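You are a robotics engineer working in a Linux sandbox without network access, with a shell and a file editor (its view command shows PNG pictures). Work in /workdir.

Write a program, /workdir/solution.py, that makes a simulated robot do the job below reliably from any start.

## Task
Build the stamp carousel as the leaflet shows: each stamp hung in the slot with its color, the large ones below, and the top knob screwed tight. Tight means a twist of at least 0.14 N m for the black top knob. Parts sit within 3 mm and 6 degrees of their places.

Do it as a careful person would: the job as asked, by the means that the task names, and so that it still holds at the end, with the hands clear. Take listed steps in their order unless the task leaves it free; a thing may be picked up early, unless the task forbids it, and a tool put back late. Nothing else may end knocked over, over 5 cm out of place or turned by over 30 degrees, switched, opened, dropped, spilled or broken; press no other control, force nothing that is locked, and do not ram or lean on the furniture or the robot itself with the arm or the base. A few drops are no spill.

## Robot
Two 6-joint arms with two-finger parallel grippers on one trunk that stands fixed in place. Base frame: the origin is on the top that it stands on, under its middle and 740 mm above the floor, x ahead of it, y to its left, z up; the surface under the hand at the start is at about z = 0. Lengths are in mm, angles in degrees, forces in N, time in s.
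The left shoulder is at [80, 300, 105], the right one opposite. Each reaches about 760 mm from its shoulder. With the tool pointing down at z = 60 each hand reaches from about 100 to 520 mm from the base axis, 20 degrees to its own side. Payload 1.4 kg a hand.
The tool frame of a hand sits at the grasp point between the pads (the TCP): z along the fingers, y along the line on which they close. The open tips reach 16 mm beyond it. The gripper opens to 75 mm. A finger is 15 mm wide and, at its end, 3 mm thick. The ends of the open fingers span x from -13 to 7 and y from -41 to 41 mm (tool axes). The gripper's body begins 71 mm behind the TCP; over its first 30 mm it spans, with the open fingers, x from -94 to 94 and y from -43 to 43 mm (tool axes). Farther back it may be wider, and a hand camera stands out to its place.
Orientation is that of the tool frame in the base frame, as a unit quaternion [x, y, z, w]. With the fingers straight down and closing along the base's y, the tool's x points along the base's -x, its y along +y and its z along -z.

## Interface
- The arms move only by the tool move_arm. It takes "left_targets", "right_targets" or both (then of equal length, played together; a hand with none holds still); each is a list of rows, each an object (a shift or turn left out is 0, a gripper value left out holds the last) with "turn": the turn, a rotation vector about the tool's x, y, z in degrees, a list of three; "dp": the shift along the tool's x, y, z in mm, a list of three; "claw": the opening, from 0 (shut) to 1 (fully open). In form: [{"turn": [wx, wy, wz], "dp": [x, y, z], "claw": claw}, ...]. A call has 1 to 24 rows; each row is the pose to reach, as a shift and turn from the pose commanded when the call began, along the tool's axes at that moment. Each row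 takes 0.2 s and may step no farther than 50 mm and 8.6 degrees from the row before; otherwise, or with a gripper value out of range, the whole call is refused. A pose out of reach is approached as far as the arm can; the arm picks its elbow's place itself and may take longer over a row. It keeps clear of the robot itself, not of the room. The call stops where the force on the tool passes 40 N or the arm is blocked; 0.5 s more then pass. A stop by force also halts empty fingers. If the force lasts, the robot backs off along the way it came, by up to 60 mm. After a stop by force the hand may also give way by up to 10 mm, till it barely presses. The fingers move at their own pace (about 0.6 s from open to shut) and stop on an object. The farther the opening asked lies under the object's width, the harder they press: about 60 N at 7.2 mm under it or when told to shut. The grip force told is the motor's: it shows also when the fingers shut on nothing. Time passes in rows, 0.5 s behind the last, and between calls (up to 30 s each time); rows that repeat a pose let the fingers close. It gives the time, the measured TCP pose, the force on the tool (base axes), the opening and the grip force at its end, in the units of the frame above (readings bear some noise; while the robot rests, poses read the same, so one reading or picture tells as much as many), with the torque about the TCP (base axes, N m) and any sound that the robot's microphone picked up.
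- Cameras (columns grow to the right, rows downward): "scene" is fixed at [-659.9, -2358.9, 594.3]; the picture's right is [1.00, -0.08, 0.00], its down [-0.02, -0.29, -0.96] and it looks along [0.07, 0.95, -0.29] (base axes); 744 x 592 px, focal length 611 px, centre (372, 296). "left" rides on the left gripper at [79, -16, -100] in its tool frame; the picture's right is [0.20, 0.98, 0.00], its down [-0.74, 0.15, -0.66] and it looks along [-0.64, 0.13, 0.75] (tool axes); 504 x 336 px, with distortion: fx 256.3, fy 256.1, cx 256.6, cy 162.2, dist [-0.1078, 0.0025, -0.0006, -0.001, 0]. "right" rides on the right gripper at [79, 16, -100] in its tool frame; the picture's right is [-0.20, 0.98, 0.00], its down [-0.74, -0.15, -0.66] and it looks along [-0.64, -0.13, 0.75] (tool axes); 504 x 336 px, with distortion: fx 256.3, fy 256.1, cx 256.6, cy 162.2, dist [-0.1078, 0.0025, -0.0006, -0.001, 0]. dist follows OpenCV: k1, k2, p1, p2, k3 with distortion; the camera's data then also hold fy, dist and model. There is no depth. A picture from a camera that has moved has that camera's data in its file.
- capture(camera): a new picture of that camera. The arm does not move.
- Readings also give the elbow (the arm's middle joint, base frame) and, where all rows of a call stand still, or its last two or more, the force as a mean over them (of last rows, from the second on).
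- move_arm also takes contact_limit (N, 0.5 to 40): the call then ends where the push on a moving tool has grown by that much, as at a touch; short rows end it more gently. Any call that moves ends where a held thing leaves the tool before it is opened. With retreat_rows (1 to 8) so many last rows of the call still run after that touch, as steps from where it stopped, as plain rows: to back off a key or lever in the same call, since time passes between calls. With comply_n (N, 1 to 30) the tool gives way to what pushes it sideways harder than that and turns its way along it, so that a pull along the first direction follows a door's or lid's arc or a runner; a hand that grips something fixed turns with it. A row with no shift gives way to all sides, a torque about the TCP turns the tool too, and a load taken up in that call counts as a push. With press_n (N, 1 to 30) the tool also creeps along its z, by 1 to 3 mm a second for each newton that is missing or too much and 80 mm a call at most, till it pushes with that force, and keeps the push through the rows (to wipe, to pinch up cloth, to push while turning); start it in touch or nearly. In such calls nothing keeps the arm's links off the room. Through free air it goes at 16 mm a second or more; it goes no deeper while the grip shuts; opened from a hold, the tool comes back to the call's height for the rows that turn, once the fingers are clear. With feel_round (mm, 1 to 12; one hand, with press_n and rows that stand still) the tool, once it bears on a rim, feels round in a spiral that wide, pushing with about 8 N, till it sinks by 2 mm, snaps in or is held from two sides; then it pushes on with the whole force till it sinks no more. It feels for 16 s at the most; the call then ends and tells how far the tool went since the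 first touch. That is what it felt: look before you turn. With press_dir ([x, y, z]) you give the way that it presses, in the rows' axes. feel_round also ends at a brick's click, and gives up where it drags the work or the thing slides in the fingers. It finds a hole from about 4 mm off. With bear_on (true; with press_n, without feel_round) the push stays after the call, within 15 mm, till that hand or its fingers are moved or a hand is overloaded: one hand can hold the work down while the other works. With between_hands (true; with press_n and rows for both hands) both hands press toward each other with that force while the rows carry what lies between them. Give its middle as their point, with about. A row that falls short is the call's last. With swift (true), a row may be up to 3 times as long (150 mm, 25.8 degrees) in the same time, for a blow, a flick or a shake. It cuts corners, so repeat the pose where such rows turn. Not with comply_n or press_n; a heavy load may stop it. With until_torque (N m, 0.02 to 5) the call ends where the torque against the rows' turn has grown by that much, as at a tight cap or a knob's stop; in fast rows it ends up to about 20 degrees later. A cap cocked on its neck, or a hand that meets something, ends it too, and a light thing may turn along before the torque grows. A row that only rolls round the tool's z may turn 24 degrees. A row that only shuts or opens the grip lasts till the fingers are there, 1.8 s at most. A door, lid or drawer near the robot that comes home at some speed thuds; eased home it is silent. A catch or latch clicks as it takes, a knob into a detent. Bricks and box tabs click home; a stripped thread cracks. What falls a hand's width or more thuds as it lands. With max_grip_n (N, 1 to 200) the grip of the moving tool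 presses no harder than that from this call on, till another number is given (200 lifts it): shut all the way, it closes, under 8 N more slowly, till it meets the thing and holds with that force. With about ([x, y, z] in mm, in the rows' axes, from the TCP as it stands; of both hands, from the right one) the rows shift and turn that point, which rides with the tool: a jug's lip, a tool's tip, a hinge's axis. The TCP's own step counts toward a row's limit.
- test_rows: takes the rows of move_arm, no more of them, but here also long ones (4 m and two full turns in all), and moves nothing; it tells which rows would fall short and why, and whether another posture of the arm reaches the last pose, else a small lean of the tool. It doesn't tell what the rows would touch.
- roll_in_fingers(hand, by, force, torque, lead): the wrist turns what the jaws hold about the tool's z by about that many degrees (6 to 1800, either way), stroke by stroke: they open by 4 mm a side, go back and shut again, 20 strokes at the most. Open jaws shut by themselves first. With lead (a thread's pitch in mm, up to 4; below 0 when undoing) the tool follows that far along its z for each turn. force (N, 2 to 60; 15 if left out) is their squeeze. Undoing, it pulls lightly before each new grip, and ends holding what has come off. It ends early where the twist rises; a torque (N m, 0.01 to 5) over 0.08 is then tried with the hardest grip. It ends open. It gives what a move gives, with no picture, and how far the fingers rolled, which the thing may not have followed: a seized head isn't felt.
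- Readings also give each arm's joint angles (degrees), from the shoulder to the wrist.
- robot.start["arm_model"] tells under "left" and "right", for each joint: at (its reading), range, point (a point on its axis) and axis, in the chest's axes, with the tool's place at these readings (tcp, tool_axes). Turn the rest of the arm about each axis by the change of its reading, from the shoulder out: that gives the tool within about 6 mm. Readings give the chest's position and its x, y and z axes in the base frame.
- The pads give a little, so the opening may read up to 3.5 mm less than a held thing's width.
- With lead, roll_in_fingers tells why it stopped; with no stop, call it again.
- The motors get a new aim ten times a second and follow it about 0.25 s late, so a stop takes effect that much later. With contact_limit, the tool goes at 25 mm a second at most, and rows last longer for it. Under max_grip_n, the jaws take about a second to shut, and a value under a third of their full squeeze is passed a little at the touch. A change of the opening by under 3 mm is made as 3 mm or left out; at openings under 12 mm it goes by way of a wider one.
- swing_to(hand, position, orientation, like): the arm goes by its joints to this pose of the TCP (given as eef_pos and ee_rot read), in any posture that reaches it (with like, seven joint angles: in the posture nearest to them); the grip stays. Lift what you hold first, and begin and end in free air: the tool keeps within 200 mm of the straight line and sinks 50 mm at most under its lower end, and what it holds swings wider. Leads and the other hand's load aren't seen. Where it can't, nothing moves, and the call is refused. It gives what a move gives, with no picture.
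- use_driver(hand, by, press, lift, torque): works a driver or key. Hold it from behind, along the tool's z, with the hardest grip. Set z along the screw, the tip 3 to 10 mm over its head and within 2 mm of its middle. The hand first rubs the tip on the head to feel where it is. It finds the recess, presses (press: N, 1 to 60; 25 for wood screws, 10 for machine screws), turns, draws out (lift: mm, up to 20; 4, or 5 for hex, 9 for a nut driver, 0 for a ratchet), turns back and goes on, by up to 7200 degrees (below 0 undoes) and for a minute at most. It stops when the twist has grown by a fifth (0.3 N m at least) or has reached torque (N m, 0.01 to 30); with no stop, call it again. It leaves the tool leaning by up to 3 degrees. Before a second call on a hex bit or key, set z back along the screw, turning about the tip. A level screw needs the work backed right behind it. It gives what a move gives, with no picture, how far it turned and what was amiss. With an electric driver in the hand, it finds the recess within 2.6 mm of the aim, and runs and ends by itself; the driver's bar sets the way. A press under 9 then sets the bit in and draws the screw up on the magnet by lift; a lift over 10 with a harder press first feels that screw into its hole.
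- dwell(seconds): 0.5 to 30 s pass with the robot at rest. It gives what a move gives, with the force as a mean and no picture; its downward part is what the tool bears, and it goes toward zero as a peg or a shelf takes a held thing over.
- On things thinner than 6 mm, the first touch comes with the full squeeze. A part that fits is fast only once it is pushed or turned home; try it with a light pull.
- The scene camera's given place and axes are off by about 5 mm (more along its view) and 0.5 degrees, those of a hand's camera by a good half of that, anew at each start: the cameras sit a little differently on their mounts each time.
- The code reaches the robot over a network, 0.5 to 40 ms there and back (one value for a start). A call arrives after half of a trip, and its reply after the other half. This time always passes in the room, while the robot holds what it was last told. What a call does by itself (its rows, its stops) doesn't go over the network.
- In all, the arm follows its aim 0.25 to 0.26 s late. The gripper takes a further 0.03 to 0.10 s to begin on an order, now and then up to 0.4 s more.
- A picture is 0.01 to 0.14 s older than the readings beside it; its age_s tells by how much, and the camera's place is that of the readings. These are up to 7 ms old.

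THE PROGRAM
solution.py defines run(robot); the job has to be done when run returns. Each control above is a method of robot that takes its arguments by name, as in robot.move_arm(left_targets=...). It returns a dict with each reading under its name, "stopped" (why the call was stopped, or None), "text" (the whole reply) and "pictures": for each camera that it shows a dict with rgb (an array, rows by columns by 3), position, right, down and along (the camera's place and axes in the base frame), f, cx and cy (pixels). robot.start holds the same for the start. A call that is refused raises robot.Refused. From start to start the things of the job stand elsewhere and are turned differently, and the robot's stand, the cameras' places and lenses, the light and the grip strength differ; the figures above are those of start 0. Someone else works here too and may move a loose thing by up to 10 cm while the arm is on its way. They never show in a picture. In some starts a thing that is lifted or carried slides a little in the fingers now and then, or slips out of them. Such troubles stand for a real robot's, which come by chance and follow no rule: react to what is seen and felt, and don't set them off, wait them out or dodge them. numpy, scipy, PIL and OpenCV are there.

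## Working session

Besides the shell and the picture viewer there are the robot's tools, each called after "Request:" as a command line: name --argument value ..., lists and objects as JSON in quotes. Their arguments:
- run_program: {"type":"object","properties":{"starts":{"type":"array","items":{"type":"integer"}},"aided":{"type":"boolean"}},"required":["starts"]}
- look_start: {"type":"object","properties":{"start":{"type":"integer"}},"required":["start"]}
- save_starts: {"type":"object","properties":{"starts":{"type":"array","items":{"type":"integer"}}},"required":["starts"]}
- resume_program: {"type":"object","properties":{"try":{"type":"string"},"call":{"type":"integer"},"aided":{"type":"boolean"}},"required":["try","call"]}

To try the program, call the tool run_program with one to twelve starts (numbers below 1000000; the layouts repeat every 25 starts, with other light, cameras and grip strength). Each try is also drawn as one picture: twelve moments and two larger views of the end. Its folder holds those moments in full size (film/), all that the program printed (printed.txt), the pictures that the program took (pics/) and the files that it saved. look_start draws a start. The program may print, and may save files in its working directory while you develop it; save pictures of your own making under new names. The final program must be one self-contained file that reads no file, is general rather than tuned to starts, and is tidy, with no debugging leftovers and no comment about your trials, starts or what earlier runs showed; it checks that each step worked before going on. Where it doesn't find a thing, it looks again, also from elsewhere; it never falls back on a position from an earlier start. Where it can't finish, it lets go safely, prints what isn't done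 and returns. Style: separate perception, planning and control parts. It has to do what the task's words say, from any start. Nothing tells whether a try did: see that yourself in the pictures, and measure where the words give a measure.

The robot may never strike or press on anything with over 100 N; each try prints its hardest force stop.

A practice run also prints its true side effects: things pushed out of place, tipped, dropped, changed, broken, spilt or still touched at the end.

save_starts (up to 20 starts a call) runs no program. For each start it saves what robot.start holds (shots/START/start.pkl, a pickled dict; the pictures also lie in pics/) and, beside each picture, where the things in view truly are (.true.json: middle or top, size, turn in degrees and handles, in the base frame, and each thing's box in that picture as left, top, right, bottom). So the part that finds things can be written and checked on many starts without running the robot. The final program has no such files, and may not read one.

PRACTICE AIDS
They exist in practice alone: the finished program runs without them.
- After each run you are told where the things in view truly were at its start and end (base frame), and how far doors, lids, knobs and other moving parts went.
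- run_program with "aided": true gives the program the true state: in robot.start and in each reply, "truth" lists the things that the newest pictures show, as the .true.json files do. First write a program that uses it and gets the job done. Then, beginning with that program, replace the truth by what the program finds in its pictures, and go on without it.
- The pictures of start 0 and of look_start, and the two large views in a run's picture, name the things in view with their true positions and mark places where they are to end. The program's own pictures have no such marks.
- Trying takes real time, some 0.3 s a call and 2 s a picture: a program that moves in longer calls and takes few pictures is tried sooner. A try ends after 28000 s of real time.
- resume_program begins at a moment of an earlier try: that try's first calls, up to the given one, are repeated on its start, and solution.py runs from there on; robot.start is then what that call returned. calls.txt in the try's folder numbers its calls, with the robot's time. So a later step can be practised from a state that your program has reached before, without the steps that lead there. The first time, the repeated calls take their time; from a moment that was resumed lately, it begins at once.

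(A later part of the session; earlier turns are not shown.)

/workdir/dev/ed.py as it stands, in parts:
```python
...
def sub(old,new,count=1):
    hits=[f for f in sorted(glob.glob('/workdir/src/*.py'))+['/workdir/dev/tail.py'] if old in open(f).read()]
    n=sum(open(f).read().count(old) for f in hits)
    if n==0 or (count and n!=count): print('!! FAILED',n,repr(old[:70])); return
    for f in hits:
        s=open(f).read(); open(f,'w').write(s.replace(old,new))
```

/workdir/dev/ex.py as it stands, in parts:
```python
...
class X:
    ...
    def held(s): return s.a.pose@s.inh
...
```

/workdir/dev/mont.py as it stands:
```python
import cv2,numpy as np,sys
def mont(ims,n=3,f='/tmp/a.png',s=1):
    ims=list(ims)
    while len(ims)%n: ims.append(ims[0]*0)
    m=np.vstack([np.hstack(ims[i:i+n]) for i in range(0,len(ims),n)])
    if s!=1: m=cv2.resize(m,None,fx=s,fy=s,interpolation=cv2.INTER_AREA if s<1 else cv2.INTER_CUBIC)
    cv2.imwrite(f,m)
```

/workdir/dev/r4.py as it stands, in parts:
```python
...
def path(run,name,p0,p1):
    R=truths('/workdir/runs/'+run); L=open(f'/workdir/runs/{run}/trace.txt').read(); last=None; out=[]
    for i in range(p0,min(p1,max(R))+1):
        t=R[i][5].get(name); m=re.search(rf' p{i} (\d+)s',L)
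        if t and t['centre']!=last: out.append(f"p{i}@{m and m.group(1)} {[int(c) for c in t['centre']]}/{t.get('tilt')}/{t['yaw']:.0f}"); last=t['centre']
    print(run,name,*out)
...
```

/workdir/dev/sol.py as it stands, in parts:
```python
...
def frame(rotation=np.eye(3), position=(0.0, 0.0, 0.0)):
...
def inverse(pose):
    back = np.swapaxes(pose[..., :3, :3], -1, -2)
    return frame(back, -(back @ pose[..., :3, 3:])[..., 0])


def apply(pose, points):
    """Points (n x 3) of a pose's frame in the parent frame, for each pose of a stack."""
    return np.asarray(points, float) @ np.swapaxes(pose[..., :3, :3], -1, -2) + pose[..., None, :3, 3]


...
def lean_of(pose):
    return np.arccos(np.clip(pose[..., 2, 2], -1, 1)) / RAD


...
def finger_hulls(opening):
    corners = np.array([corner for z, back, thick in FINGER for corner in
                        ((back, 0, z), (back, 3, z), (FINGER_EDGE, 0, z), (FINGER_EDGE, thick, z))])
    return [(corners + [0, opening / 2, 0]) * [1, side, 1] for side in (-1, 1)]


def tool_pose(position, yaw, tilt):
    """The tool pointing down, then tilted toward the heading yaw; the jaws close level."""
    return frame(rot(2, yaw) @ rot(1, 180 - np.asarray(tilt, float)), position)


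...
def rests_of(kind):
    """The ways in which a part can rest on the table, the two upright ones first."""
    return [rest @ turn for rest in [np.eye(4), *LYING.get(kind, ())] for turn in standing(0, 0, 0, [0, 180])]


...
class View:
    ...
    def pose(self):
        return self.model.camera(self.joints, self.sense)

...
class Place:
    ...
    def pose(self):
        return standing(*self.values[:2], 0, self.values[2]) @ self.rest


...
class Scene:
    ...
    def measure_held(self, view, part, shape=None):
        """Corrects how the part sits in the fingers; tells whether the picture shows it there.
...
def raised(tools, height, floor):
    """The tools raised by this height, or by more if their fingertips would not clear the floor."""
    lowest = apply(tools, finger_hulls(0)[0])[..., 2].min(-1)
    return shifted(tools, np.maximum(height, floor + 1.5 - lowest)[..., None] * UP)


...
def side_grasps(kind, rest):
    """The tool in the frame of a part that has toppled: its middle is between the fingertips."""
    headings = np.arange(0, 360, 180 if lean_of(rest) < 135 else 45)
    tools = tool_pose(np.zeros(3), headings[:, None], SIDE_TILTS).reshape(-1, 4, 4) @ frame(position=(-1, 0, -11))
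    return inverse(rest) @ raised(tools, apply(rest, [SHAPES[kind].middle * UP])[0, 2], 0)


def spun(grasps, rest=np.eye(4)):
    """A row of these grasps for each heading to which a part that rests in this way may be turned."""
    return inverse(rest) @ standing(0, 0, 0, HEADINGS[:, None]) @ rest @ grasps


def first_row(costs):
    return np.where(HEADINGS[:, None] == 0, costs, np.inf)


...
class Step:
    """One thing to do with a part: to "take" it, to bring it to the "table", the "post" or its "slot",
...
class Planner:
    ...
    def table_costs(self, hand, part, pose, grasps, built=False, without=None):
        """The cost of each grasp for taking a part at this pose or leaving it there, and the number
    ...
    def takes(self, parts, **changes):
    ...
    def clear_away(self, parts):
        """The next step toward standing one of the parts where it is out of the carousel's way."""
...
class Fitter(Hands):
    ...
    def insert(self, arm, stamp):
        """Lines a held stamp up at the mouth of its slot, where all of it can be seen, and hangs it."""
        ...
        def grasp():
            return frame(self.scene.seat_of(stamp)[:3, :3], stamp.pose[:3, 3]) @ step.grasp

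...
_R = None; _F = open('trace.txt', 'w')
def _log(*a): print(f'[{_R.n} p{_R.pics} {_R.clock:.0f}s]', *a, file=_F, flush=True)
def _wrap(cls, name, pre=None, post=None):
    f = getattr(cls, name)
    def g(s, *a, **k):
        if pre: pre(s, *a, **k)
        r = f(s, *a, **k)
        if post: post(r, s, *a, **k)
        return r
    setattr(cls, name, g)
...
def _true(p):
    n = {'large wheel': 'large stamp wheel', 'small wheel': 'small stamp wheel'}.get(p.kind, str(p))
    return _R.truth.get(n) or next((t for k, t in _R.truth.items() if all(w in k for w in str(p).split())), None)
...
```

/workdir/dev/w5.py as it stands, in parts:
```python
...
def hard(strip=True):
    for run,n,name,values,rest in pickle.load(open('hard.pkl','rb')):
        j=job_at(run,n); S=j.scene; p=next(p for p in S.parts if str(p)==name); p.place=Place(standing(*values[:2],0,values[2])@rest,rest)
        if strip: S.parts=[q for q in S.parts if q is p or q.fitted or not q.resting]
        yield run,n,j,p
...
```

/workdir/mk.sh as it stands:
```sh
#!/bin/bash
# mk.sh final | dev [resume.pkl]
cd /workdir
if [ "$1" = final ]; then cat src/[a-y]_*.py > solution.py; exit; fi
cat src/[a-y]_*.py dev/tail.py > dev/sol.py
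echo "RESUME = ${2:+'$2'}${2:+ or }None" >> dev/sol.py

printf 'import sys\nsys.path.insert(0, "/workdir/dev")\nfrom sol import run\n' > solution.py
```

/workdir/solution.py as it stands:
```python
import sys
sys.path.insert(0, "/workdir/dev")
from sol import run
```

```bash
cd /workdir; cat dev/w5.py dev/c1.py dev/tail.py
```

```text
from w3 import *
def hard(strip=True):
    for run,n,name,values,rest in pickle.load(open('hard.pkl','rb')):
        j=job_at(run,n); S=j.scene; p=next(p for p in S.parts if str(p)==name); p.place=Place(standing(*values[:2],0,values[2])@rest,rest)
        if strip: S.parts=[q for q in S.parts if q is p or q.fitted or not q.resting]
        yield run,n,j,p
def grasps(p,tilts,offs,sides,mid=None):
    rest=p.place.rest; hs=np.add.outer([0,180],offs).ravel()
    t=(tool_pose(np.zeros(3),hs[:,None],np.array(tilts,float)).reshape(-1,1,4,4)@frame(rot(0,np.array(sides,float)))).reshape(-1,4,4)@frame(position=(-1,0,-11))
    low=apply(t,np.vstack(finger_hulls(GRIPS[p.kind].narrow_opening)))[...,2].min(-1)
    return inverse(rest)@shifted(t,np.maximum(apply(rest,[p.shape.middle*UP])[0,2],1.5-low)[:,None]*UP)
def feasible(j,p,G,opening):
    for hand in j.planner.hands:
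        sp=j.planner.space(hand,[p]); t=p.pose@G; ok=sp.costs(t[:,None],opening)<np.inf
        for slant,rise,_ in WAYS:
            if ok.any() and (sp.costs(lifted(t[ok][:,None],slant,rise*np.array([.3,.65,1])),opening)<np.inf).any(): return True
    return False
def rake(j,p,tilts=TILTS):
    best=0
    for hand in j.planner.hands:
        sp,sp2=j.planner.space(hand,[p]),j.planner.space(hand)
        base=raised(tool_pose(np.zeros(3),HEADINGS[::2,None],tilts).reshape(-1,4,4)@frame(position=(-2,0,-15)),0,1)
        pts=apply(p.pose,p.shape.cloud); c=apply(p.pose,[24*UP])[0]*[1,1,0]
        for a in range(0,360,30):
            d=direction(a); rel=pts-c; near=abs(rel@direction(a+90))<12; back=(rel[near]@d).min()-11
            start=shifted(base,c+back*d); ok=sp2.costs(np.stack([start,shifted(start,25*UP)],1),SHUT)<np.inf
            if not ok.any(): continue
            ok2=sp.costs(np.stack([shifted(start[ok],s*d) for s in (25,50,75)],1),SHUT)<np.inf
            if ok2.any() and sp.around(balls(np.stack([pts+s*d for s in (30,60)]),0)).min()>0:
                old=p.place.values.copy(); p.place.values=old+[*(60*d[:2]),0]; t=j.planner.takes([p]); p.place.values=old
                best=max(best,2 if t else 1)
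                if best==2: return 2
    return best
if __name__=='__main__':
    R=[]
    T2=list(SIDE_TILTS)+[-58,-50,50,58]
    for run,n,j,p in hard():
        o=GRIPS[p.kind].opening; no=GRIPS[p.kind].narrow_opening
        R.append([feasible(j,p,grasps(p,*a),op) for a,op in (((SIDE_TILTS,[0],[0]),o),((T2,[0],[0]),o),((T2,[-25,-12,0,12,25],[0]),o),((T2,[0],[-30,-15,0,15,30]),no),((T2,[-20,0,20],[-30,-15,0,15,30]),no))]+[rake(j,p)])
        if not R[-1][-2] and R[-1][-1]<2: print(run[-3:],where(j,p),R[-1][-1])
    R=np.array(R); print(len(R),R[:,:-1].sum(0),(R[:,-1]==2).sum(),(R[:,-1]>0).sum(),((R[:,-1]==2)|(R[:,-2]>0)).sum())
from lib import *
def job_at(run,n):
    j=pickle.load(open(f'/workdir/runs/{run}/st/{n}.pkl','rb')); return j
def show(j,st):
    a=j.arms[st.hand]; tool=st.pose@st.grasp
    q=a.model.joints(tool); pts,t=links(q); nb=arm_base(st.hand)
    print(st.hand,st.part,'cost',round(st.cost,1),'way',st.way,'tool',tool[:3,3],'z',tool[:3,2],'x',tool[:3,0],'q',q)
    print('  nominal tool',(nb@t)[:3,3],'links',apply(nb,pts).round().tolist(),'cam',(nb@t@a.model.mount)[:3,3],'own',own_room(q[None],st.hand))
    print('  base err',a.model.errors[:12])
if __name__=='__main__':
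    j=job_at('034_start203',798); show(j,j.planner.thread([j.scene.one('knob')]))
    j=job_at('034_start204',370); show(j,j.planner.hang([s for s in j.scene.all_of('large stamp') if not s.fitted]))
    for n in sorted(int(f[:-4]) for f in os.listdir('/workdir/runs/034_start203/st')):
        if n in range(255,266) or n in range(445,473) or n in range(560,575):
            j=job_at('034_start203',n); k='large stamp' if n<500 else 'small stamp'
            st=j.planner.hang([s for s in j.scene.all_of(k) if not s.fitted]); print(n,st.action)
            if st.action=='take': show(j,st)


# ---- development tail ----
import pickle as _pk, time as _tm, os as _os, sys as _sys
np.set_printoptions(precision=1, suppress=True, linewidth=170)
class _Rec:
    def __init__(s, robot): s._r = robot; s.start = robot.start; s.Refused = robot.Refused; s.n = 0; s.pics = 0; s.clock = 0; s.truth = {}; s.pairs = {}
    def __getattr__(s, n):
        if n.startswith('__'): raise AttributeError(n)
        def f(**k):
            r = getattr(s._r, n)(**k); s.n += 1; s.pics += n == 'capture'; s.clock = r.get('clock', s.clock)
            now = {t['name']: t for t in r.get('truth') or []}; s.truth.update(now)
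            for name, t in now.items():
                w = now.get(name.split()[0] + ' stamp wheel')
                if w and name.endswith('stamp'): s.pairs[name] = (t, w)
            if VERBOSE and n == 'move_arm': _log('       reply', {x: r[x] for x in r if x.endswith('force') and x.split('_')[0] + '_targets' in k or ' ' in x and 'joint' not in x and 'chest' not in x})
            for x in r:
                if 'leant' in x: _log('   LEANT', x); print('LEANT', s.n, x)
            for x in r:
                if 'out of reach' in x and n == 'move_arm': _log('   SHORT', x[:60], r[x][:200]); _pk.dump((s.n, k, s.before, {y: r[y] for y in r if y != 'pictures'}, s.cmd), open('short.pkl', 'ab'))
            if n != 'test_rows': s.before = {y: r[y] for y in r if 'joint' in y}
            if r.get('stopped'): _log('   STOP', r['stopped'][:150])
            snd = {x: r[x] for x in r if 'sound' in x or 'heard' in x}
            if snd: _log('   SOUND', snd)
            return r
        return f
    def __getstate__(s): return {}
_R = None; _F = open('trace.txt', 'w')
def _log(*a): print(f'[{_R.n} p{_R.pics} {_R.clock:.0f}s]', *a, file=_F, flush=True)
def _wrap(cls, name, pre=None, post=None):
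    f = getattr(cls, name)
    def g(s, *a, **k):
        if pre: pre(s, *a, **k)
        r = f(s, *a, **k)
        if post: post(r, s, *a, **k)
        return r
    setattr(cls, name, g)
def _tilt(g): return np.arctan2(-g[2, 0], -g[2, 2]) / RAD
def _state(job):
    lenses, job.lenses = job.lenses, {h: copy.copy(v) for h, v in job.lenses.items()}
    for v in job.lenses.values(): v.rgb = v.light = None
    _os.makedirs('st', exist_ok=True); _pk.dump(job, open(f'st/{_R.n}.pkl', 'wb')); job.lenses = lenses
_wrap(Job, 'advance', lambda s, *a: _state(s)); _wrap(Job, 'tighten', lambda s, *a: _state(s))
_wrap(Job, 'perform', lambda s, st: _log(st.action.upper(), st.hand, st.part, f'cost {st.cost:.1f}', '' if st.grasp is None else f'tilt {_tilt(st.grasp):.0f} way {st.way} ang {st.angle}', '' if st.pose is None else st.pose[:3, 3]))
_wrap(Job, 'look_round', None, lambda r, s, v: _log('round', len(v), s.planner.hands, [(str(p), p.pose[:2, 3]) for p in s.scene.parts]))
_wrap(Planner, 'side_look', None, lambda r, s, p: _log('  side look', r[0], f'tilt {_tilt(r[1]):.0f} aside {wrap(heading(-r[1][:3, 2]) - s.slot_heading(p)):.0f}'))
_wrap(Job, 'look_closely', lambda s, p, f=None: _log('  close look', p))
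_wrap(Job, 'survey', None, lambda r, s, v: _log('SURVEY', *[f'{p}{p.pose[:2, 3].round()}{yaw_of(p.pose):.0f}/{p.label:.1f}' for p in s.scene.parts], s.scene.missing()))
for _n in ('read_label', 'search', 'inspect'): _wrap(Job, _n, lambda s, p, _n=_n: _log(_n.upper(), p))
_wrap(Job, 'close_on', None, lambda r, s, a, p, pose: _log('  width', a.opening))
_wrap(Job, 'look_at_slot', None, lambda r, s, a, p, *o: _log('  slot', r))
_wrap(Job, 'is_caught', lambda s, a, p: _log('  tapped in', p.pose[:3, 3] - s.scene.pose[:3, 3]), lambda r, s, a, p: _log('  caught', r, p.pose[:3, 3] - s.scene.pose[:3, 3]))
_wrap(Job, 'takes_thread', None, lambda r, s, a, p: _log('  thread holds', r, p.pose[:3, 3] - s.scene.pose[:3, 3]))
_wrap(Job, 'lower', None, lambda r, s, a, p, l: _log('  lowered', p.pose[:3, 3] - s.scene.pose[:3, 3], l))
_wrap(Job, 'screw', None, lambda r, s, a, k, *x: _log('  screw', r, k.pose[:3, 3] - s.scene.pose[:3, 3], a.torque))
_wrap(Job, 'twist_harder', None, lambda r, s, a, k, idle: _log('  twist', r, idle))
_wrap(Job, 'release', lambda s, a, o: _log('  release at', s.scene.held_by(a).pose[:3, 3] - s.scene.pose[:3, 3]))
_wrap(Planner, 'shun', lambda s: _sys.exc_info()[1] and _log('  TROUBLE', _sys.exc_info()[1]))
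_fits = []
_fs = fit_shape
def fit_shape(*a, **k):
    r = _fs(*a, **k); _fits.append(r); del _fits[:-20]; return r
def _best(): return f'sup {max((f.support for f in _fits), default=0):.2f} n {_fits[-1].samples if _fits else 0} x{len(_fits)}'
def _held(s, v, p, *a): _fits.clear(); s._o = p.place.offset
_wrap(Scene, 'measure_held', _held, lambda r, s, v, p, *a: _log('  held', r, _best(), to_twist(inverse(s._o) @ p.place.offset), f'label {p.label:.1f}', _err(p)))
_wrap(Scene, 'measure', lambda *a: _fits.clear(), lambda r, s, v, p: _log('  seen', _best(), r is not None and to_twist(inverse(p.pose) @ r), f'label {p.label:.1f}'))
_wrap(Scene, 'measure_wheel', _held, lambda r, s, v, p: _log('  wheel', r, _best(), p.place.offset[:3, 3], f'yaw {yaw_of(p.pose):.1f} lean {lean_of(p.pose):.1f}'))
_wrap(Scene, 'measure_hung', lambda *a: _fits.clear(), lambda r, s, v, p: _log('  hung', r, _best(), s.miss_of(p), _hungerr(s, p)))
_wrap(Scene, 'measure_threaded', lambda *a: _fits.clear(), lambda r, s, v, p: _log('  threaded', r, _best(), (p.pose - s.pose)[:3, 3]))
_wrap(Scene, 'refind', lambda s, v, p, *a: setattr(s, '_p', p.pose), lambda r, s, v, p, *a: _log('  refind', p, a, r, (p.pose - s._p)[:2, 3], f'{wrap(yaw_of(p.pose) - yaw_of(s._p)):.0f} label {p.label:.1f} lean {lean_of(p.pose):.0f}', (_true(p) or {}).get('tilt')))
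_wrap(Scene, 'discover', None, lambda r, s, v, kinds, st, least: len(kinds) > 1 and _log('  discover', len(v), least, s.missing(), [x[:2].round() for x in r[:3]]))
def _true(p):
    n = {'large wheel': 'large stamp wheel', 'small wheel': 'small stamp wheel'}.get(p.kind, str(p))
    return _R.truth.get(n) or next((t for k, t in _R.truth.items() if all(w in k for w in str(p).split())), None)
def _slid(r, a, *poses, speed=10, end='rest'):
    if VERBOSE:
        job = _JOB[0]; p = job.scene.held_by(a)
        _log('     slide', end, 'miss', (a.pose - poses[-1])[:3, 3], 'part', p and (p.pose - job.scene.pose)[:3, 3], 'strain', a.strain)
_wrap(Arm, 'slide', None, _slid)
_JOB = []
_wrap(Arm, '_rows', lambda a, c: setattr(_R, 'cmd', (a.hand, a.command.copy(), np.array(c))))
def _assured(a, poses):
    try: _as(a, poses); ok = True
    except Trouble as e:
        ok = False; raise
    finally: _pk.dump((ok, _R.cmd), open('assure.pkl', 'ab'))
_as = Arm.assure; Arm.assure = _assured
_wrap(Job, "build", lambda s: _JOB.append(s))
def _halt(s, *a):
    if UNTIL and _R.n > UNTIL: raise SystemExit
_wrap(Job, 'advance', _halt)
VERBOSE = _os.path.exists('/workdir/dev/VERBOSE'); UNTIL = int(open('/workdir/dev/UNTIL').read()) if _os.path.exists('/workdir/dev/UNTIL') else 0
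def _err(p):
    t = _true(p)
    return f"yawerr {wrap(yaw_of(p.pose) - t['yaw']):.0f} lean {lean_of(p.pose):.0f}/{t['tilt']}" if t and p.kind in STAMPS else ''
def _hungerr(s, p):
    t, w = _true(p), _true(s.wheel_for(p))
    if not (t and w): return ''
    d = np.subtract(t['centre'], w['centre']); n = WHEELS[s.wheel_for(p).kind]
    return f"TRUE yaw {wrap(t['yaw'] - 90 - w['yaw'], 360 / n[1]):.0f} out {np.hypot(*d[:2]) - n[0] + SEAT_INSET:.1f}"
_REC = []
_DROPS = open('/workdir/dev/DROP').read().split(',') if _os.path.exists('/workdir/dev/DROP') else []
def _drop(r, s, st):
    k = next((d for d in _DROPS if d.strip() in str(st.part)), None)
    if k and lean_of(st.pose) < 45:
        _DROPS.remove(k); a = s.arms[st.hand]; rng = np.random.default_rng(_R.n)
        try: a.slide(a.pose @ frame(rot(0, rng.uniform(-20, 20)) @ rot(1, rng.choice([-15, 20]))))
        except Trouble: pass
        _log('DROP', st.part); s.release(a, 50); raise Trouble('dropped')
_wrap(Job, 'take', None, _drop)
def _verdict(job):
    T = dict(_R.truth); T.update({t['name']: t for t in _R.capture(camera='scene').get('truth') or []}); out = []
    if not T: return
    base = T['large stamp wheel']['centre']
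    for n, z in (('long wooden sleeve', 50.5), ('large stamp wheel', 98), ('short wooden sleeve', 135.5), ('small stamp wheel', 173), ('brass collar', 192), ('black top knob', 211.5)):
        if n not in T: out.append('?' + n); continue
        d = np.subtract(T[n]['centre'], [*base[:2], z])
        if np.linalg.norm(d) > 2.5: out.append(f'!{n} {d}')
    for p in job.scene.parts:
        if p.kind in STAMPS:
            if str(p) not in _R.pairs: out.append('?' + str(p)); continue
            t, tw = _R.pairs[str(p)]; n = WHEELS[job.scene.wheel_for(p).kind]
            d = np.subtract(t['centre'], tw['centre']); a = heading(d) - tw['yaw']; a -= wrap(a, 360 / n[1])
            y = wrap(t['yaw'] - 90 - tw['yaw'] - a); o = np.hypot(*d[:2]) - n[0] + SEAT_INSET
            out.append(('!' + str(p) + ' ' if abs(y) > 6 or abs(o) > 3 else '') + f"{y:.0f}/{o:.1f}/{p.color[:2]}{a % 360 * n[1] / 360:.0f}")
    print('VERDICT', ' '.join(out))
_wrap(Job, 'finish', None, lambda r, s: _verdict(s))
def _look(r, s, arm, reply=None): r.index = _R.pics if reply is None else 0; r.opening = arm.opening; r.truth = dict(_R.truth); _pk.dump((r.index, arm.hand, r.joints, r.sense, r.opening, r.truth), open('views.pkl', 'ab'))
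_wrap(Hands, 'look', None, _look)
def _record(name):
    def pre(s, v, p, *a):
        kept, s.map.sightings = s.map.sightings, []
        shapes = [q.shape for q in s.parts]
        for q in s.parts: q.shape = None
        with open('rec.pkl', 'ab') as f: _pk.dump((name, v.index, v.model.hand, v.joints, v.sense, v.opening, s, s.parts.index(p), bool(a and a[0]), v.truth), f)
        s.map.sightings = kept
        for q, sh in zip(s.parts, shapes): q.shape = sh
    _wrap(Scene, name, pre)
for _n in ('measure_held', 'measure_wheel', 'measure_hung', 'measure', 'measure_threaded'): _record(_n)
_run = run
def run(robot):
    global _R
    _R = _Rec(robot); t0 = _tm.time()
    try:
        if RESUME:
            global UNTIL
            path = next(p for p in RESUME.split(',') if p.split('/')[0].split('_')[1] == _os.getcwd().split('_')[-1]).replace('/', '/st/')
            job = _pk.load(open(f'/workdir/runs/{path}.pkl', 'rb')); job.robot = _R; _R.n = int(_os.path.basename(path))
            if UNTIL: UNTIL += _R.n
            for a in job.arms.values(): a.robot = _R
            for p in job.scene.parts: p.__dict__.setdefault('taken', [])
            job.__dict__.setdefault('active', None); job.__dict__.setdefault('focus', None); job.planner.__dict__.setdefault('wanted', None); _JOB.append(job)
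            Job.begin = lambda s: None
            if not job.scene.one('large wheel').resting: Job.make_room = lambda s: None
            try: job.build()
            except (Unfinished, Trouble) as reason: print(f"Stopping: {reason}.")
            job.finish()
        else: _run(_R)
    except SystemExit: pass
    except Exception:
        import traceback; open('crash.txt', 'w').write(traceback.format_exc()); print('CRASH', *traceback.format_exc().splitlines()[-4:])
    finally: print(f'calls {_R.n} pics {_R.pics} clock {_R.clock:.0f} real {_tm.time() - t0:.0f} cpu {_tm.process_time():.0f}')
if _os.path.exists('/workdir/dev/EXP'): exec(open('/workdir/dev/EXP').read())
```

```bash
cd /workdir; cp -r src /tmp/src_055; cat dev/ed.py dev/lib.py | head -60; cat src/k_control.py
```

```text
import glob
def sub(old,new,count=1):
    hits=[f for f in sorted(glob.glob('/workdir/src/*.py'))+['/workdir/dev/tail.py'] if old in open(f).read()]
    n=sum(open(f).read().count(old) for f in hits)
    if n==0 or (count and n!=count): print('!! FAILED',n,repr(old[:70])); return
    for f in hits:
        s=open(f).read(); open(f,'w').write(s.replace(old,new))
import glob,pickle,os,sys
import numpy as np
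np.set_printoptions(precision=2,suppress=True,linewidth=170)
for _f in sorted(glob.glob('/workdir/src/[a-y]_*.py')): exec(compile(open(_f).read(),_f,'exec'))
from mont import mont
def draw(view,items,box=None,s=4,flip=True):
    im=np.clip((view.rgb[...,::-1]/255)**.8*255,0,255).astype(np.uint8)
    if box is None: x0,y0,w,h=0,0,504,336
    else: x0,y0,w,h=[int(b) for b in box]
    im=cv2.warpAffine(im,np.array([[s,0,-x0*s],[0,s,-y0*s]],float),(int(w*s),int(h*s)),flags=cv2.INTER_CUBIC)
    for shape,pose,col in items:
        for p in outline(view,shape,pose).pixels:
            cv2.circle(im,tuple(np.rint((p-[x0,y0])*s*16).astype(int)),16 if s>2 else 6,col,-1,cv2.LINE_AA,4)
    return cv2.rotate(im,cv2.ROTATE_180) if flip else im
def around(view,shape,pose,size=330,pad=10):
    p=np.concatenate([view.project(apply(pose,s.points)) for s in shape.solids+shape.marks]); c=(p.min(0)+p.max(0))/2; w=int((p.max(0)-p.min(0)).max()+2*pad)
    return cv2.resize(draw(view,[(shape,pose,(255,255,0))],(c[0]-w/2,c[1]-w/2,w,w),size/w),(size,size))
def load(start,run='018'):
    D,T=pickle.load(open(f'/workdir/runs/{run}_start{start}/survey.pkl','rb')); M=Map()
    V=[View(d['picture'],M.models[d['hand']],d['joints'],d['sense'],d['opening']) for d in D]
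    return M,V,T
def sheet(ims,cols,name='/tmp/a.png'):
    ims=list(ims)
    while len(ims)%cols: ims.append(np.zeros_like(ims[0]))
    cv2.imwrite(name,np.vstack([np.hstack(ims[i:i+cols]) for i in range(0,len(ims),cols)]))
class _Rec: pass
sys.modules['sol']=sys.modules[__name__]
def picture(run,index):
    import json
    fs=[f for f in sorted(glob.glob(run+'/pics/*.png'),key=lambda f:int(f.split('/')[-1].split('_')[0])) if not f.split('/')[-1].startswith('000')]
    L=open(run+'/trace.txt').read().splitlines(); last=int(L[-1].split()[1][1:]); index+=max(0,len([f for f in fs if 'scene' not in f])-last) if 'p0' in L[0] and not L[0].startswith('[0 ') else 0
    f=fs[index-1]; d=json.load(open(f[:-3]+'json')); d['rgb']=cv2.imread(f)[...,::-1]; return d
def records(pattern,names=None):
    for run in sorted(glob.glob(f'/workdir/runs/{pattern}')):
        if not os.path.exists(run+'/rec.pkl'): continue
        f=open(run+'/rec.pkl','rb')
        while True:
            try: name,index,hand,joints,sense,opening,S,k,flag,truth=pickle.load(f)
            except EOFError: break
            if names and name not in names: continue
            for q in S.parts: q.shape=SHAPES[q.kind]
            yield dict(run=run,name=name,index=index,S=S,part=S.parts[k],flag=flag,truth=truth,view=lambda a=(run,index),b=(S.map.models[hand],joints,sense,opening):View(picture(*a),*b))
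def true_of(T,p):
    n={'large wheel':'large stamp wheel','small wheel':'small stamp wheel'}.get(p.kind,str(p))
    return T.get(n) or next((t for k,t in T.items() if all(w in k for w in str(p).split())),None)
def views_of(run, models):
    f = open(run + '/views.pkl', 'rb'); out = []
    while True:
        try: index, hand, joints, sense, opening, truth = pickle.load(f)
        except EOFError: return out
        if index: pic = picture(run, index)
        else:
            import json; pic = json.load(open(f'{run}/pics/000_{hand}.json')); pic['rgb'] = cv2.imread(f'{run}/pics/000_{hand}.png')[..., ::-1]


# ======================================================================================
# Control: moving a soft arm precisely
# ======================================================================================

class Stopped(Trouble):
    """The robot ended a move before its last row."""


class Friction:
    """How far each joint trails its command, learned from the moves made."""

    USUAL = np.array([[0.42, 0.0, 0.0], [0.38, 0.15, -0.1], [0.45, 0.13, -0.25],
                      [0.95, 0.38, -0.05], [0.9, 0.8, 0.0], [0.7, 0.0, 0.0]])
    FIRMNESS = np.diag([2.0, 40.0, 3.0])
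    SOFTNESS = np.array([0.72, 0.72, 0.72, 5.7, 5.7, 5.7])

    def __init__(self):
        self.normal = np.tile(self.FIRMNESS, (6, 1, 1))
        self.moment = self.USUAL @ self.FIRMNESS
        self.terms = self.USUAL.copy()
        self.payload = 0.0

    def band(self, joints):
        """The middle and half the width of the range of commands at which a joint stays put."""
        sag = self.SOFTNESS * gravity_load(joints, 0, self.payload)
        return self.terms[:, 2] - sag, self.terms[:, 0] + self.terms[:, 1] * abs(gravity_load(joints))

    def learn(self, joints, short, sense):
        """Takes in by how much the joints that moved in this sense fell short."""
        causes = np.stack([sense, sense * abs(gravity_load(joints)), np.ones(6)], 1)
        causes *= ((sense != 0) & (abs(short) < 0.7))[:, None]
        self.normal += causes[:, :, None] * causes[:, None]
        self.moment += causes * (np.sum(causes * self.terms, 1) + short)[:, None]
        self.terms = np.linalg.solve(self.normal, self.moment[..., None])[..., 0]


def paced(path, speed, ease):
    """Rows along a path of joints, about speed mm each; with ease they die down at the end."""
    steps = np.maximum(np.linalg.norm(np.diff(links(path)[1][:, :3, 3], axis=0), axis=1),
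                       5 * abs(np.diff(path, axis=0)).max(1))
    length = np.r_[0, np.cumsum(steps + 1e-6)]
    places, step = [0.0], 0.0
    while places[-1] < length[-1]:
        left = length[-1] - places[-1]
        step = min(speed, step + 14, 0.42 * left + 0.25 if ease else 0.6 * left + 5)
        places.append(places[-1] + step)
    return np.stack([np.interp(places[1:], length, joint) for joint in path.T], 1)


class Arm:
    """One arm: its readings, its model and the moves that it can make."""

    ROWS, ROW_SHIFT, ROW_TURN = 24, 48.0, 8.3

    def __init__(self, robot, hand, model):
        self.robot, self.hand, self.model = robot, hand, model
        self.friction = Friction()
        self.claw, self.sense = 1.0, np.zeros(6)
        self._read(robot.start)
        self.command = self.joints.copy()

    def _read(self, reply):
        """Takes the joints from all that tells about them: their own readings and the tool's pose."""
        angles, side = reply[f"{self.hand}_joint angles"], -SIDES[self.hand]
        joints = np.array([side * angles[0], angles[1], angles[3], angles[4], side * (angles[5] - 90),
                           side * angles[6]])
        told = frame(Rotation.from_quat(reply[f"{self.hand}_ee_rot"]).as_matrix(), reply[f"{self.hand}_eef_pos"])
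        misses = to_twist(inverse(arm_base(self.hand) @ links(joints + 0.01 * np.eye(7, 6, -1))[1]) @ told)
        slope = (misses[0] - misses[1:]).T / 0.01
        self.joints = joints + np.linalg.solve(slope.T @ slope + 2.5 * np.eye(6), slope.T @ misses[0])
        self.opening = reply[f"{self.hand}_width"]
        self.torque = reply[f"{self.hand}_wrist_torque"][2]

    @property
    def pose(self):
        return self.model.tool(self.joints, self.sense)

    @property
    def strain(self):
        """Each joint's push as a share of its friction: beyond 1, something holds it back."""
        middle, half = self.friction.band(self.joints)
        return (self.command - self.joints - middle) / half

    @property
    def behind(self):
        """A small level step against the way in which a push from below bends the soft wrist."""
        return self.pose[:3, :3] @ (TOOL_OFFSET + WRIST / 2 * UP) * [-0.01, -0.01, 0]

    def synchronize(self):
        """Makes the robot's commanded pose a known one, where the arm is."""
        self.command = np.clip(self.joints + self.friction.band(self.joints)[0], JOINT_LOW + 1, JOINT_HIGH - 1)
        pose = arm_base(self.hand) @ links(self.command)[1]
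        try:
            self._read(self.robot.swing_to(hand=self.hand, position=pose[:3, 3].tolist(),
                                           orientation=Rotation.from_matrix(pose[:3, :3]).as_quat().tolist()))
        except self.robot.Refused:
            self.command = self.joints.copy()

    def _rows(self, commands):
        steps = to_twist(inverse(links(self.command)[1]) @ links(commands)[1])
        return {f"{self.hand}_targets": [{"dp": step[:3].tolist(), "turn": step[3:].tolist(), "claw": self.claw}
                                         for step in steps]}

    def send(self, commands, **options):
        """Plays these joint commands, a row for each, and more where a step is too long for one."""
        rows = [self.command]
        for command in np.clip(commands, JOINT_LOW + 0.3, JOINT_HIGH - 0.3):
            shift, turn = gap(*links([rows[-1], command])[1])
            count = int(1.05 * max(shift / self.ROW_SHIFT, turn / self.ROW_TURN)) + 1
            rows.extend(np.linspace(rows[-1], command, count + 1)[1:])
        for end in range(len(rows), 1, -self.ROWS)[::-1]:
            batch = rows[max(end - self.ROWS, 1):end]
            try:
                reply = self.robot.move_arm(**self._rows(batch), **options)
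            except self.robot.Refused as refusal:
                raise Stopped(refusal) from None
            self._read(reply)
            self.command = batch[-1]
            hindrance = reply["stopped"] or next((reply[key] for key in reply if "out of reach" in key), None)
            if hindrance:
                self.synchronize()
                raise Stopped(hindrance)

    def _leading(self, rows):
        """Commands that are ahead of these joints by their friction, and the way each pushes at the end."""
        pushes = [np.clip(self.strain, -1, 1)]
        for move in np.diff(rows, axis=0, prepend=[self.joints]):
            pushes.append(np.clip(pushes[-1] + move / 0.2, -1, 1))
            self.sense = np.clip(self.sense + move / 0.2, -1, 1)
        middle, half = self.friction.band(rows)
        return rows + middle + half * pushes[1:], pushes[-1]

    def push_through(self, rows, **options):
        """Plays these joints, a row for each, and keeps pushing at the end."""
        self.send(self._leading(rows)[0], **options)

    def relax(self):
        self.send([self.joints + self.friction.band(self.joints)[0]])

    def follow(self, path, speed=38.0, end="rest"):
        """Leads the joints along the path.

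        It ends at "rest", eased in with the joints relaxed, the same after a "touch" that may
        have held it back, still pushing ("push"), or just "roughly".
        """
        eased = end in ("rest", "touch")
        rows = paced(np.vstack([self.joints, path]), speed, eased)
        slid = abs(rows[-1] - np.vstack([self.joints, rows])[-9:][0]) > 0.7
        commands, push = self._leading(rows)
        if eased:
            commands = np.vstack([commands, commands[-1] - np.outer([0, 0.5, 1], self.friction.band(rows[-1])[1] * push)])
        self.send(commands)
        if end == "rest":
            self.friction.learn(self.joints, rows[-1] - self.joints, np.rint(push) * slid)

    def joints_along(self, poses):
        """The readings at which the tool is at these poses, when it comes there along them."""
        moves = np.diff(self.model.joints(poses), axis=0, prepend=[self.model.joints(self.pose)])
        path = self.model.joints(poses, np.clip(self.sense + np.cumsum(moves, 0) / 0.2, -1, 1))
        if joint_room(path).min() < 0:
            raise Trouble("out of reach")
        return path

    def assure(self, poses):
        """Makes sure that the robot will let the tool pass these poses, and not halt it near its body."""
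        path = self.joints_along(poses)
        middle, half = self.friction.band(path)
        commands = path + middle + half * np.sign(np.diff(path, axis=0, prepend=[self.joints]))
        with suppress(self.robot.Refused):
            if any("fall short" in key for key in self.robot.test_rows(**self._rows(commands))):
                raise Trouble("the hand would come too near the robot's body")

    def slide(self, *poses, speed=10.0, end="rest"):
        """Moves the tool through the poses on straight lines."""
        lines = [between(a, b, np.linspace(0, 1, int(sum(gap(a, b)) / 8) + 2)[1:])
                 for a, b in zip((self.pose,) + poses, poses)]
        self.follow(self.joints_along(np.concatenate(lines)), speed, end)

    def grip(self, opening, force=200):
        self.claw = float(np.clip(opening / FULL_OPENING, 0, 1))
        self.send([self.command], max_grip_n=force)
```

```bash
cd /workdir/dev; cat > /tmp/e1.py <<'EOF'
import sys; sys.path.insert(0,'/workdir/dev')
from ed import sub
sub('''def raised(tools, height, floor):
    """The tools raised by this height, or by more if their fingertips would not clear the floor."""
    lowest = apply(tools, finger_hulls(0)[0])[..., 2].min(-1)
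''','''def raised(tools, height, floor, opening=0.0):
    """The tools raised by this height, or by more if their fingertips would not clear the floor."""
    lowest = apply(tools, np.vstack(finger_hulls(opening)))[..., 2].min(-1)
''')
sub('''def side_grasps(kind, rest):
    """The tool in the frame of a part that has toppled: its middle is between the fingertips."""
    headings = np.arange(0, 360, 180 if lean_of(rest) < 135 else 45)
    tools = tool_pose(np.zeros(3), headings[:, None], SIDE_TILTS).reshape(-1, 4, 4) @ frame(position=(-1, 0, -11))
    return inverse(rest) @ raised(tools, apply(rest, [SHAPES[kind].middle * UP])[0, 2], 0)
''','''def side_grasps(kind, rest, skews=(0,), leans=(0,)):
    """The tool in the frame of a part that has toppled: its middle, and nothing wider, is between the
    fingertips. The jaws may be skewed about the vertical and lean about the part's length."""
    shape, grip, pad = SHAPES[kind], GRIPS[kind], np.array([1, 0, 11])
    headings, middle = np.arange(0, 360, 180 if lean_of(rest) < 135 else 45), apply(rest, [shape.middle * UP])[0, 2]
    tools = tool_pose(np.zeros(3), headings[:, None], SIDE_TILTS).reshape(-1, 1, 1, 4, 4) @ frame(position=-pad)
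    tools = frame(rot(2, np.reshape(skews, (-1, 1))) @ rot(0, leans)) @ tools
    tools = raised(tools.reshape(-1, 4, 4), middle, 0, grip.opening)
    x, y, z = np.moveaxis(apply(inverse(tools) @ rest, shape.cloud), -1, 0)
    inside = (z < FINGER[-1, 0]) & (x < FINGER_EDGE) & (x > np.interp(z, FINGER[:, 0], FINGER[:, 1]))
    sound = (np.max(abs(y) * inside, 1) < grip.width / 2 + 4.5) & (apply(tools, [pad])[:, 0, 2] < middle + 4)
    return inverse(rest) @ tools[sound]
''')
EOF
python3 /tmp/e1.py; cat > w7.py <<'EOF'
from lib import *
for k in LYING:
    for rest in rests_of(k)[2::2]:
        print(k,round(lean_of(rest)),len(side_grasps(k,rest)),[len(side_grasps(k,rest,[s],[l])) for s in (0,15,22) for l in (0,17)])
EOF
python3 w7.py
```

```text
large stamp 100 22 [22, 15, 15, 15, 14, 15]
large stamp 88 18 [18, 10, 18, 12, 18, 13]
small stamp 94 22 [22, 4, 17, 4, 17, 4]
small stamp 88 22 [22, 2, 18, 2, 17, 2]
long sleeve 90 22 [22, 14, 14, 9, 13, 5]
short sleeve 90 22 [22, 14, 14, 7, 10, 6]
knob 68 22 [22, 22, 22, 22, 22, 22]
knob 90 22 [22, 22, 22, 22, 22, 22]
knob 180 88 [88, 19, 88, 19, 88, 19]
```

```bash
cd /workdir/dev; cat > /tmp/e1.py <<'EOF'
import sys; sys.path.insert(0,'/workdir/dev')
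from ed import sub
sub('''            grasps = side_grasps(part.kind, part.place.rest) if part.lying else GRIPS[part.kind].grasps
            costs, ways = self.table_costs(hand, part, part.pose, grasps, **changes)
            if part.lying:
                grasps, costs, ways = spun(grasps), first_row(costs), ways[None]
''','''            grasps = side_grasps(part.kind, part.place.rest, SKEWS, LEANS) if part.lying else GRIPS[part.kind].grasps
            costs, ways = self.table_costs(hand, part, part.pose, grasps, **changes)
            if part.lying:
                oblique = np.round(abs(grasps[:, 2, 1]) + abs((part.pose @ grasps)[:, 2, 1]), 2)
                best = np.argsort(costs + 10 * oblique + 99 * (oblique > 0))[:24]
                costs += 10 * oblique + self.OBLIQUE * (oblique > 0)
                grasps, costs, ways = spun(grasps[best]), first_row(costs[best]), ways[None, best]
''')
sub("SWITCH, REPEAT, TURN, BLIND, RELAY = 0.4, 1.2, 1.5, 2.0, 4.5","SWITCH, REPEAT, TURN, BLIND, OBLIQUE, RELAY = 0.4, 1.2, 1.5, 2.0, 2.0, 4.5")
sub('''SIDE_TILTS = np.array([-42, -38, -34, -30, -15, 0, 15, 28, 33, 38, 42.0])
''','''SIDE_TILTS = np.array([-42, -38, -34, -30, -15, 0, 15, 28, 33, 38, 42.0])
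SKEWS, LEANS = (0, -12, 12, -24, 24), (0, -9, 9, -17, 17)
''')
sub("level = abs(tools[..., 2, 1]) < 0.15","level = abs(tools[..., 2, 1]) < (0.33 if lean_of(pose) > 45 else 0.15)")
sub('''    @property
    def reversed(self):''','''    @property
    def askew(self):
        """Whether a held part is not square to the jaws. It is then only laid down again."""
        return abs(self.place.offset[1, 2]) > 0.15

    @property
    def reversed(self):''')
sub('''        self.scene.measure_held(view, part, shape)
        return view''','''        if not part.askew:
            self.scene.measure_held(view, part, shape)
        return view''')
sub("step = plan([held]) if held in parts else Step(np.inf)","step = plan([held]) if held in parts and not held.askew else Step(np.inf)")
sub("return abs(arm.opening - GRIPS[part.kind].width) < 3.5","return -3.5 < arm.opening - GRIPS[part.kind].width < (5.5 if lean_of(part.pose) > 45 else 3.5)")
EOF
python3 /tmp/e1.py; cat > w8.py <<'EOF'
from w5 import *
import time
R=[]
for run,n,j,p in hard():
    t0=time.time(); h=j.planner.takes([p]); t1=time.time()
    st=j.planner.clear_away([p]) if h else Step(np.inf); t2=time.time()
    R.append((bool(h),st.cost<np.inf,t1-t0,t2-t1))
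    if h: print(run[-3:],p,f'{st.cost:.1f}',st.grasp is not None and (abs(st.grasp[2,1]).round(2),abs((p.pose@st.grasp)[2,1]).round(2)),f'{t1-t0:.1f} {t2-t1:.1f}',flush=True)
R=np.array(R); print(len(R),R.sum(0))
EOF
timeout 570 python3 w8.py
```

```text
416 small yellow stamp 16.4 (np.float64(0.01), np.float64(0.16)) 0.1 8.1
427 small red stamp 20.1 (np.float64(0.41), np.float64(0.0)) 0.0 6.1
408 large yellow stamp 13.0 (np.float64(0.01), np.float64(0.29)) 0.0 6.9
420 large red stamp 19.1 (np.float64(0.03), np.float64(0.16)) 0.1 7.1
417 large green stamp 15.5 (np.float64(0.05), np.float64(0.29)) 0.1 14.3
415 small black stamp 16.5 (np.float64(0.01), np.float64(0.29)) 0.0 7.7
415 small red stamp 20.4 (np.float64(0.01), np.float64(0.29)) 0.1 7.5
418 small green stamp 17.2 (np.float64(0.01), np.float64(0.16)) 0.0 7.3
419 large blue stamp 11.2 (np.float64(0.01), np.float64(0.29)) 0.0 7.0
417 small green stamp 17.0 (np.float64(0.01), np.float64(0.16)) 0.1 14.7
412 long sleeve 15.6 (np.float64(0.21), np.float64(0.0)) 0.1 3.7
417 large purple stamp 25.5 (np.float64(0.34), np.float64(0.29)) 0.1 6.4
418 small black stamp 17.7 (np.float64(0.2), np.float64(0.16)) 0.1 13.9
421 large blue stamp 19.5 (np.float64(0.19), np.float64(0.29)) 0.0 7.2
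410 small orange stamp 22.9 (np.float64(0.41), np.float64(0.16)) 0.1 14.7
423 small black stamp 20.7 (np.float64(0.39), np.float64(0.16)) 0.0 7.8
429 small green stamp 19.3 (np.float64(0.19), np.float64(0.16)) 0.1 8.3
429 small blue stamp 17.6 (np.float64(0.22), np.float64(0.16)) 0.1 8.0
427 small black stamp 17.6 (np.float64(0.02), np.float64(0.29)) 0.1 8.9
415 small yellow stamp 17.7 (np.float64(0.21), np.float64(0.0)) 0.1 7.8
421 large red stamp 21.8 (np.float64(0.38), np.float64(0.29)) 0.0 6.6
422 small green stamp 21.5 (np.float64(0.2), np.float64(0.16)) 0.0 8.3
423 large red stamp 18.5 (np.float64(0.21), np.float64(0.0)) 0.1 7.9
415 small green stamp 17.8 (np.float64(0.21), np.float64(0.0)) 0.0 8.2
414 large orange stamp 15.6 (np.float64(0.01), np.float64(0.29)) 0.0 6.9
412 large orange stamp 15.3 (np.float64(0.0), np.float64(0.16)) 0.1 15.3
409 large pink stamp 22.7 (np.float64(0.19), np.float64(0.29)) 0.1 7.2
422 large orange stamp 22.4 (np.float64(0.41), np.float64(0.0)) 0.0 7.6
412 large purple stamp 20.7 (np.float64(0.15), np.float64(0.29)) 0.0 7.4
417 short sleeve 21.0 (np.float64(0.2), np.float64(0.29)) 0.1 4.5
419 small red stamp 14.1 (np.float64(0.01), np.float64(0.16)) 0.1 16.5
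422 large orange stamp 17.8 (np.float64(0.03), np.float64(0.16)) 0.1 16.3
411 large orange stamp 15.2 (np.float64(0.0), np.float64(0.16)) 0.1 15.8
426 short sleeve 17.3 (np.float64(0.0), np.float64(0.16)) 0.0 5.0
417 small blue stamp 15.3 (np.float64(0.0), np.float64(0.16)) 0.1 16.4
426 large green stamp 14.6 (np.float64(0.05), np.float64(0.29)) 0.1 6.8
414 small green stamp 20.8 (np.float64(0.39), np.float64(0.16)) 0.1 8.7
409 large pink stamp 19.2 (np.float64(0.41), np.float64(0.0)) 0.1 8.3
410 short sleeve 22.4 (np.float64(0.39), np.float64(0.29)) 0.1 9.3
64 [ 39.    39.     3.68 356.31]
```

```bash
cd /workdir/dev; cat > EXP <<'EOF'
_sg = side_grasps; _FORCE = [None]; _OPT = [((-24, 24), (0,)), ((0,), (-17, 17)), ((-12, 12), (-9, 9)), ((-24, 24), (-9, 9))]
def side_grasps(kind, rest, skews=(0,), leans=(0,)):
    if len(skews) > 1 and _FORCE[0]: skews, leans = _FORCE[0]
    return _sg(kind, rest, skews, leans)
def _arm_force(s, p):
    _FORCE[0] = _OPT[np.random.default_rng(_R.n).integers(4)]; _log('FORCE', _FORCE[0])
_wrap(Job, 'search', _arm_force)
def _unforce(r, s, st):
    if lean_of(st.pose) > 45: _FORCE[0] = None; _log('OBLIQUE TAKEN', st.part.askew, st.part.place.offset[1, 2], (_true(st.part) or {}))
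_wrap(Job, 'take', None, _unforce)
EOF
echo "long sleeve,large red,large blue,large green,large pink,large teal" > DROP; echo 600 > UNTIL; cd ..; ./mk.sh dev; python3 -c "
import sys; sys.path.insert(0,'/workdir/dev'); import os; os.chdir('/tmp'); import sol"
```

```text
(no output)
```

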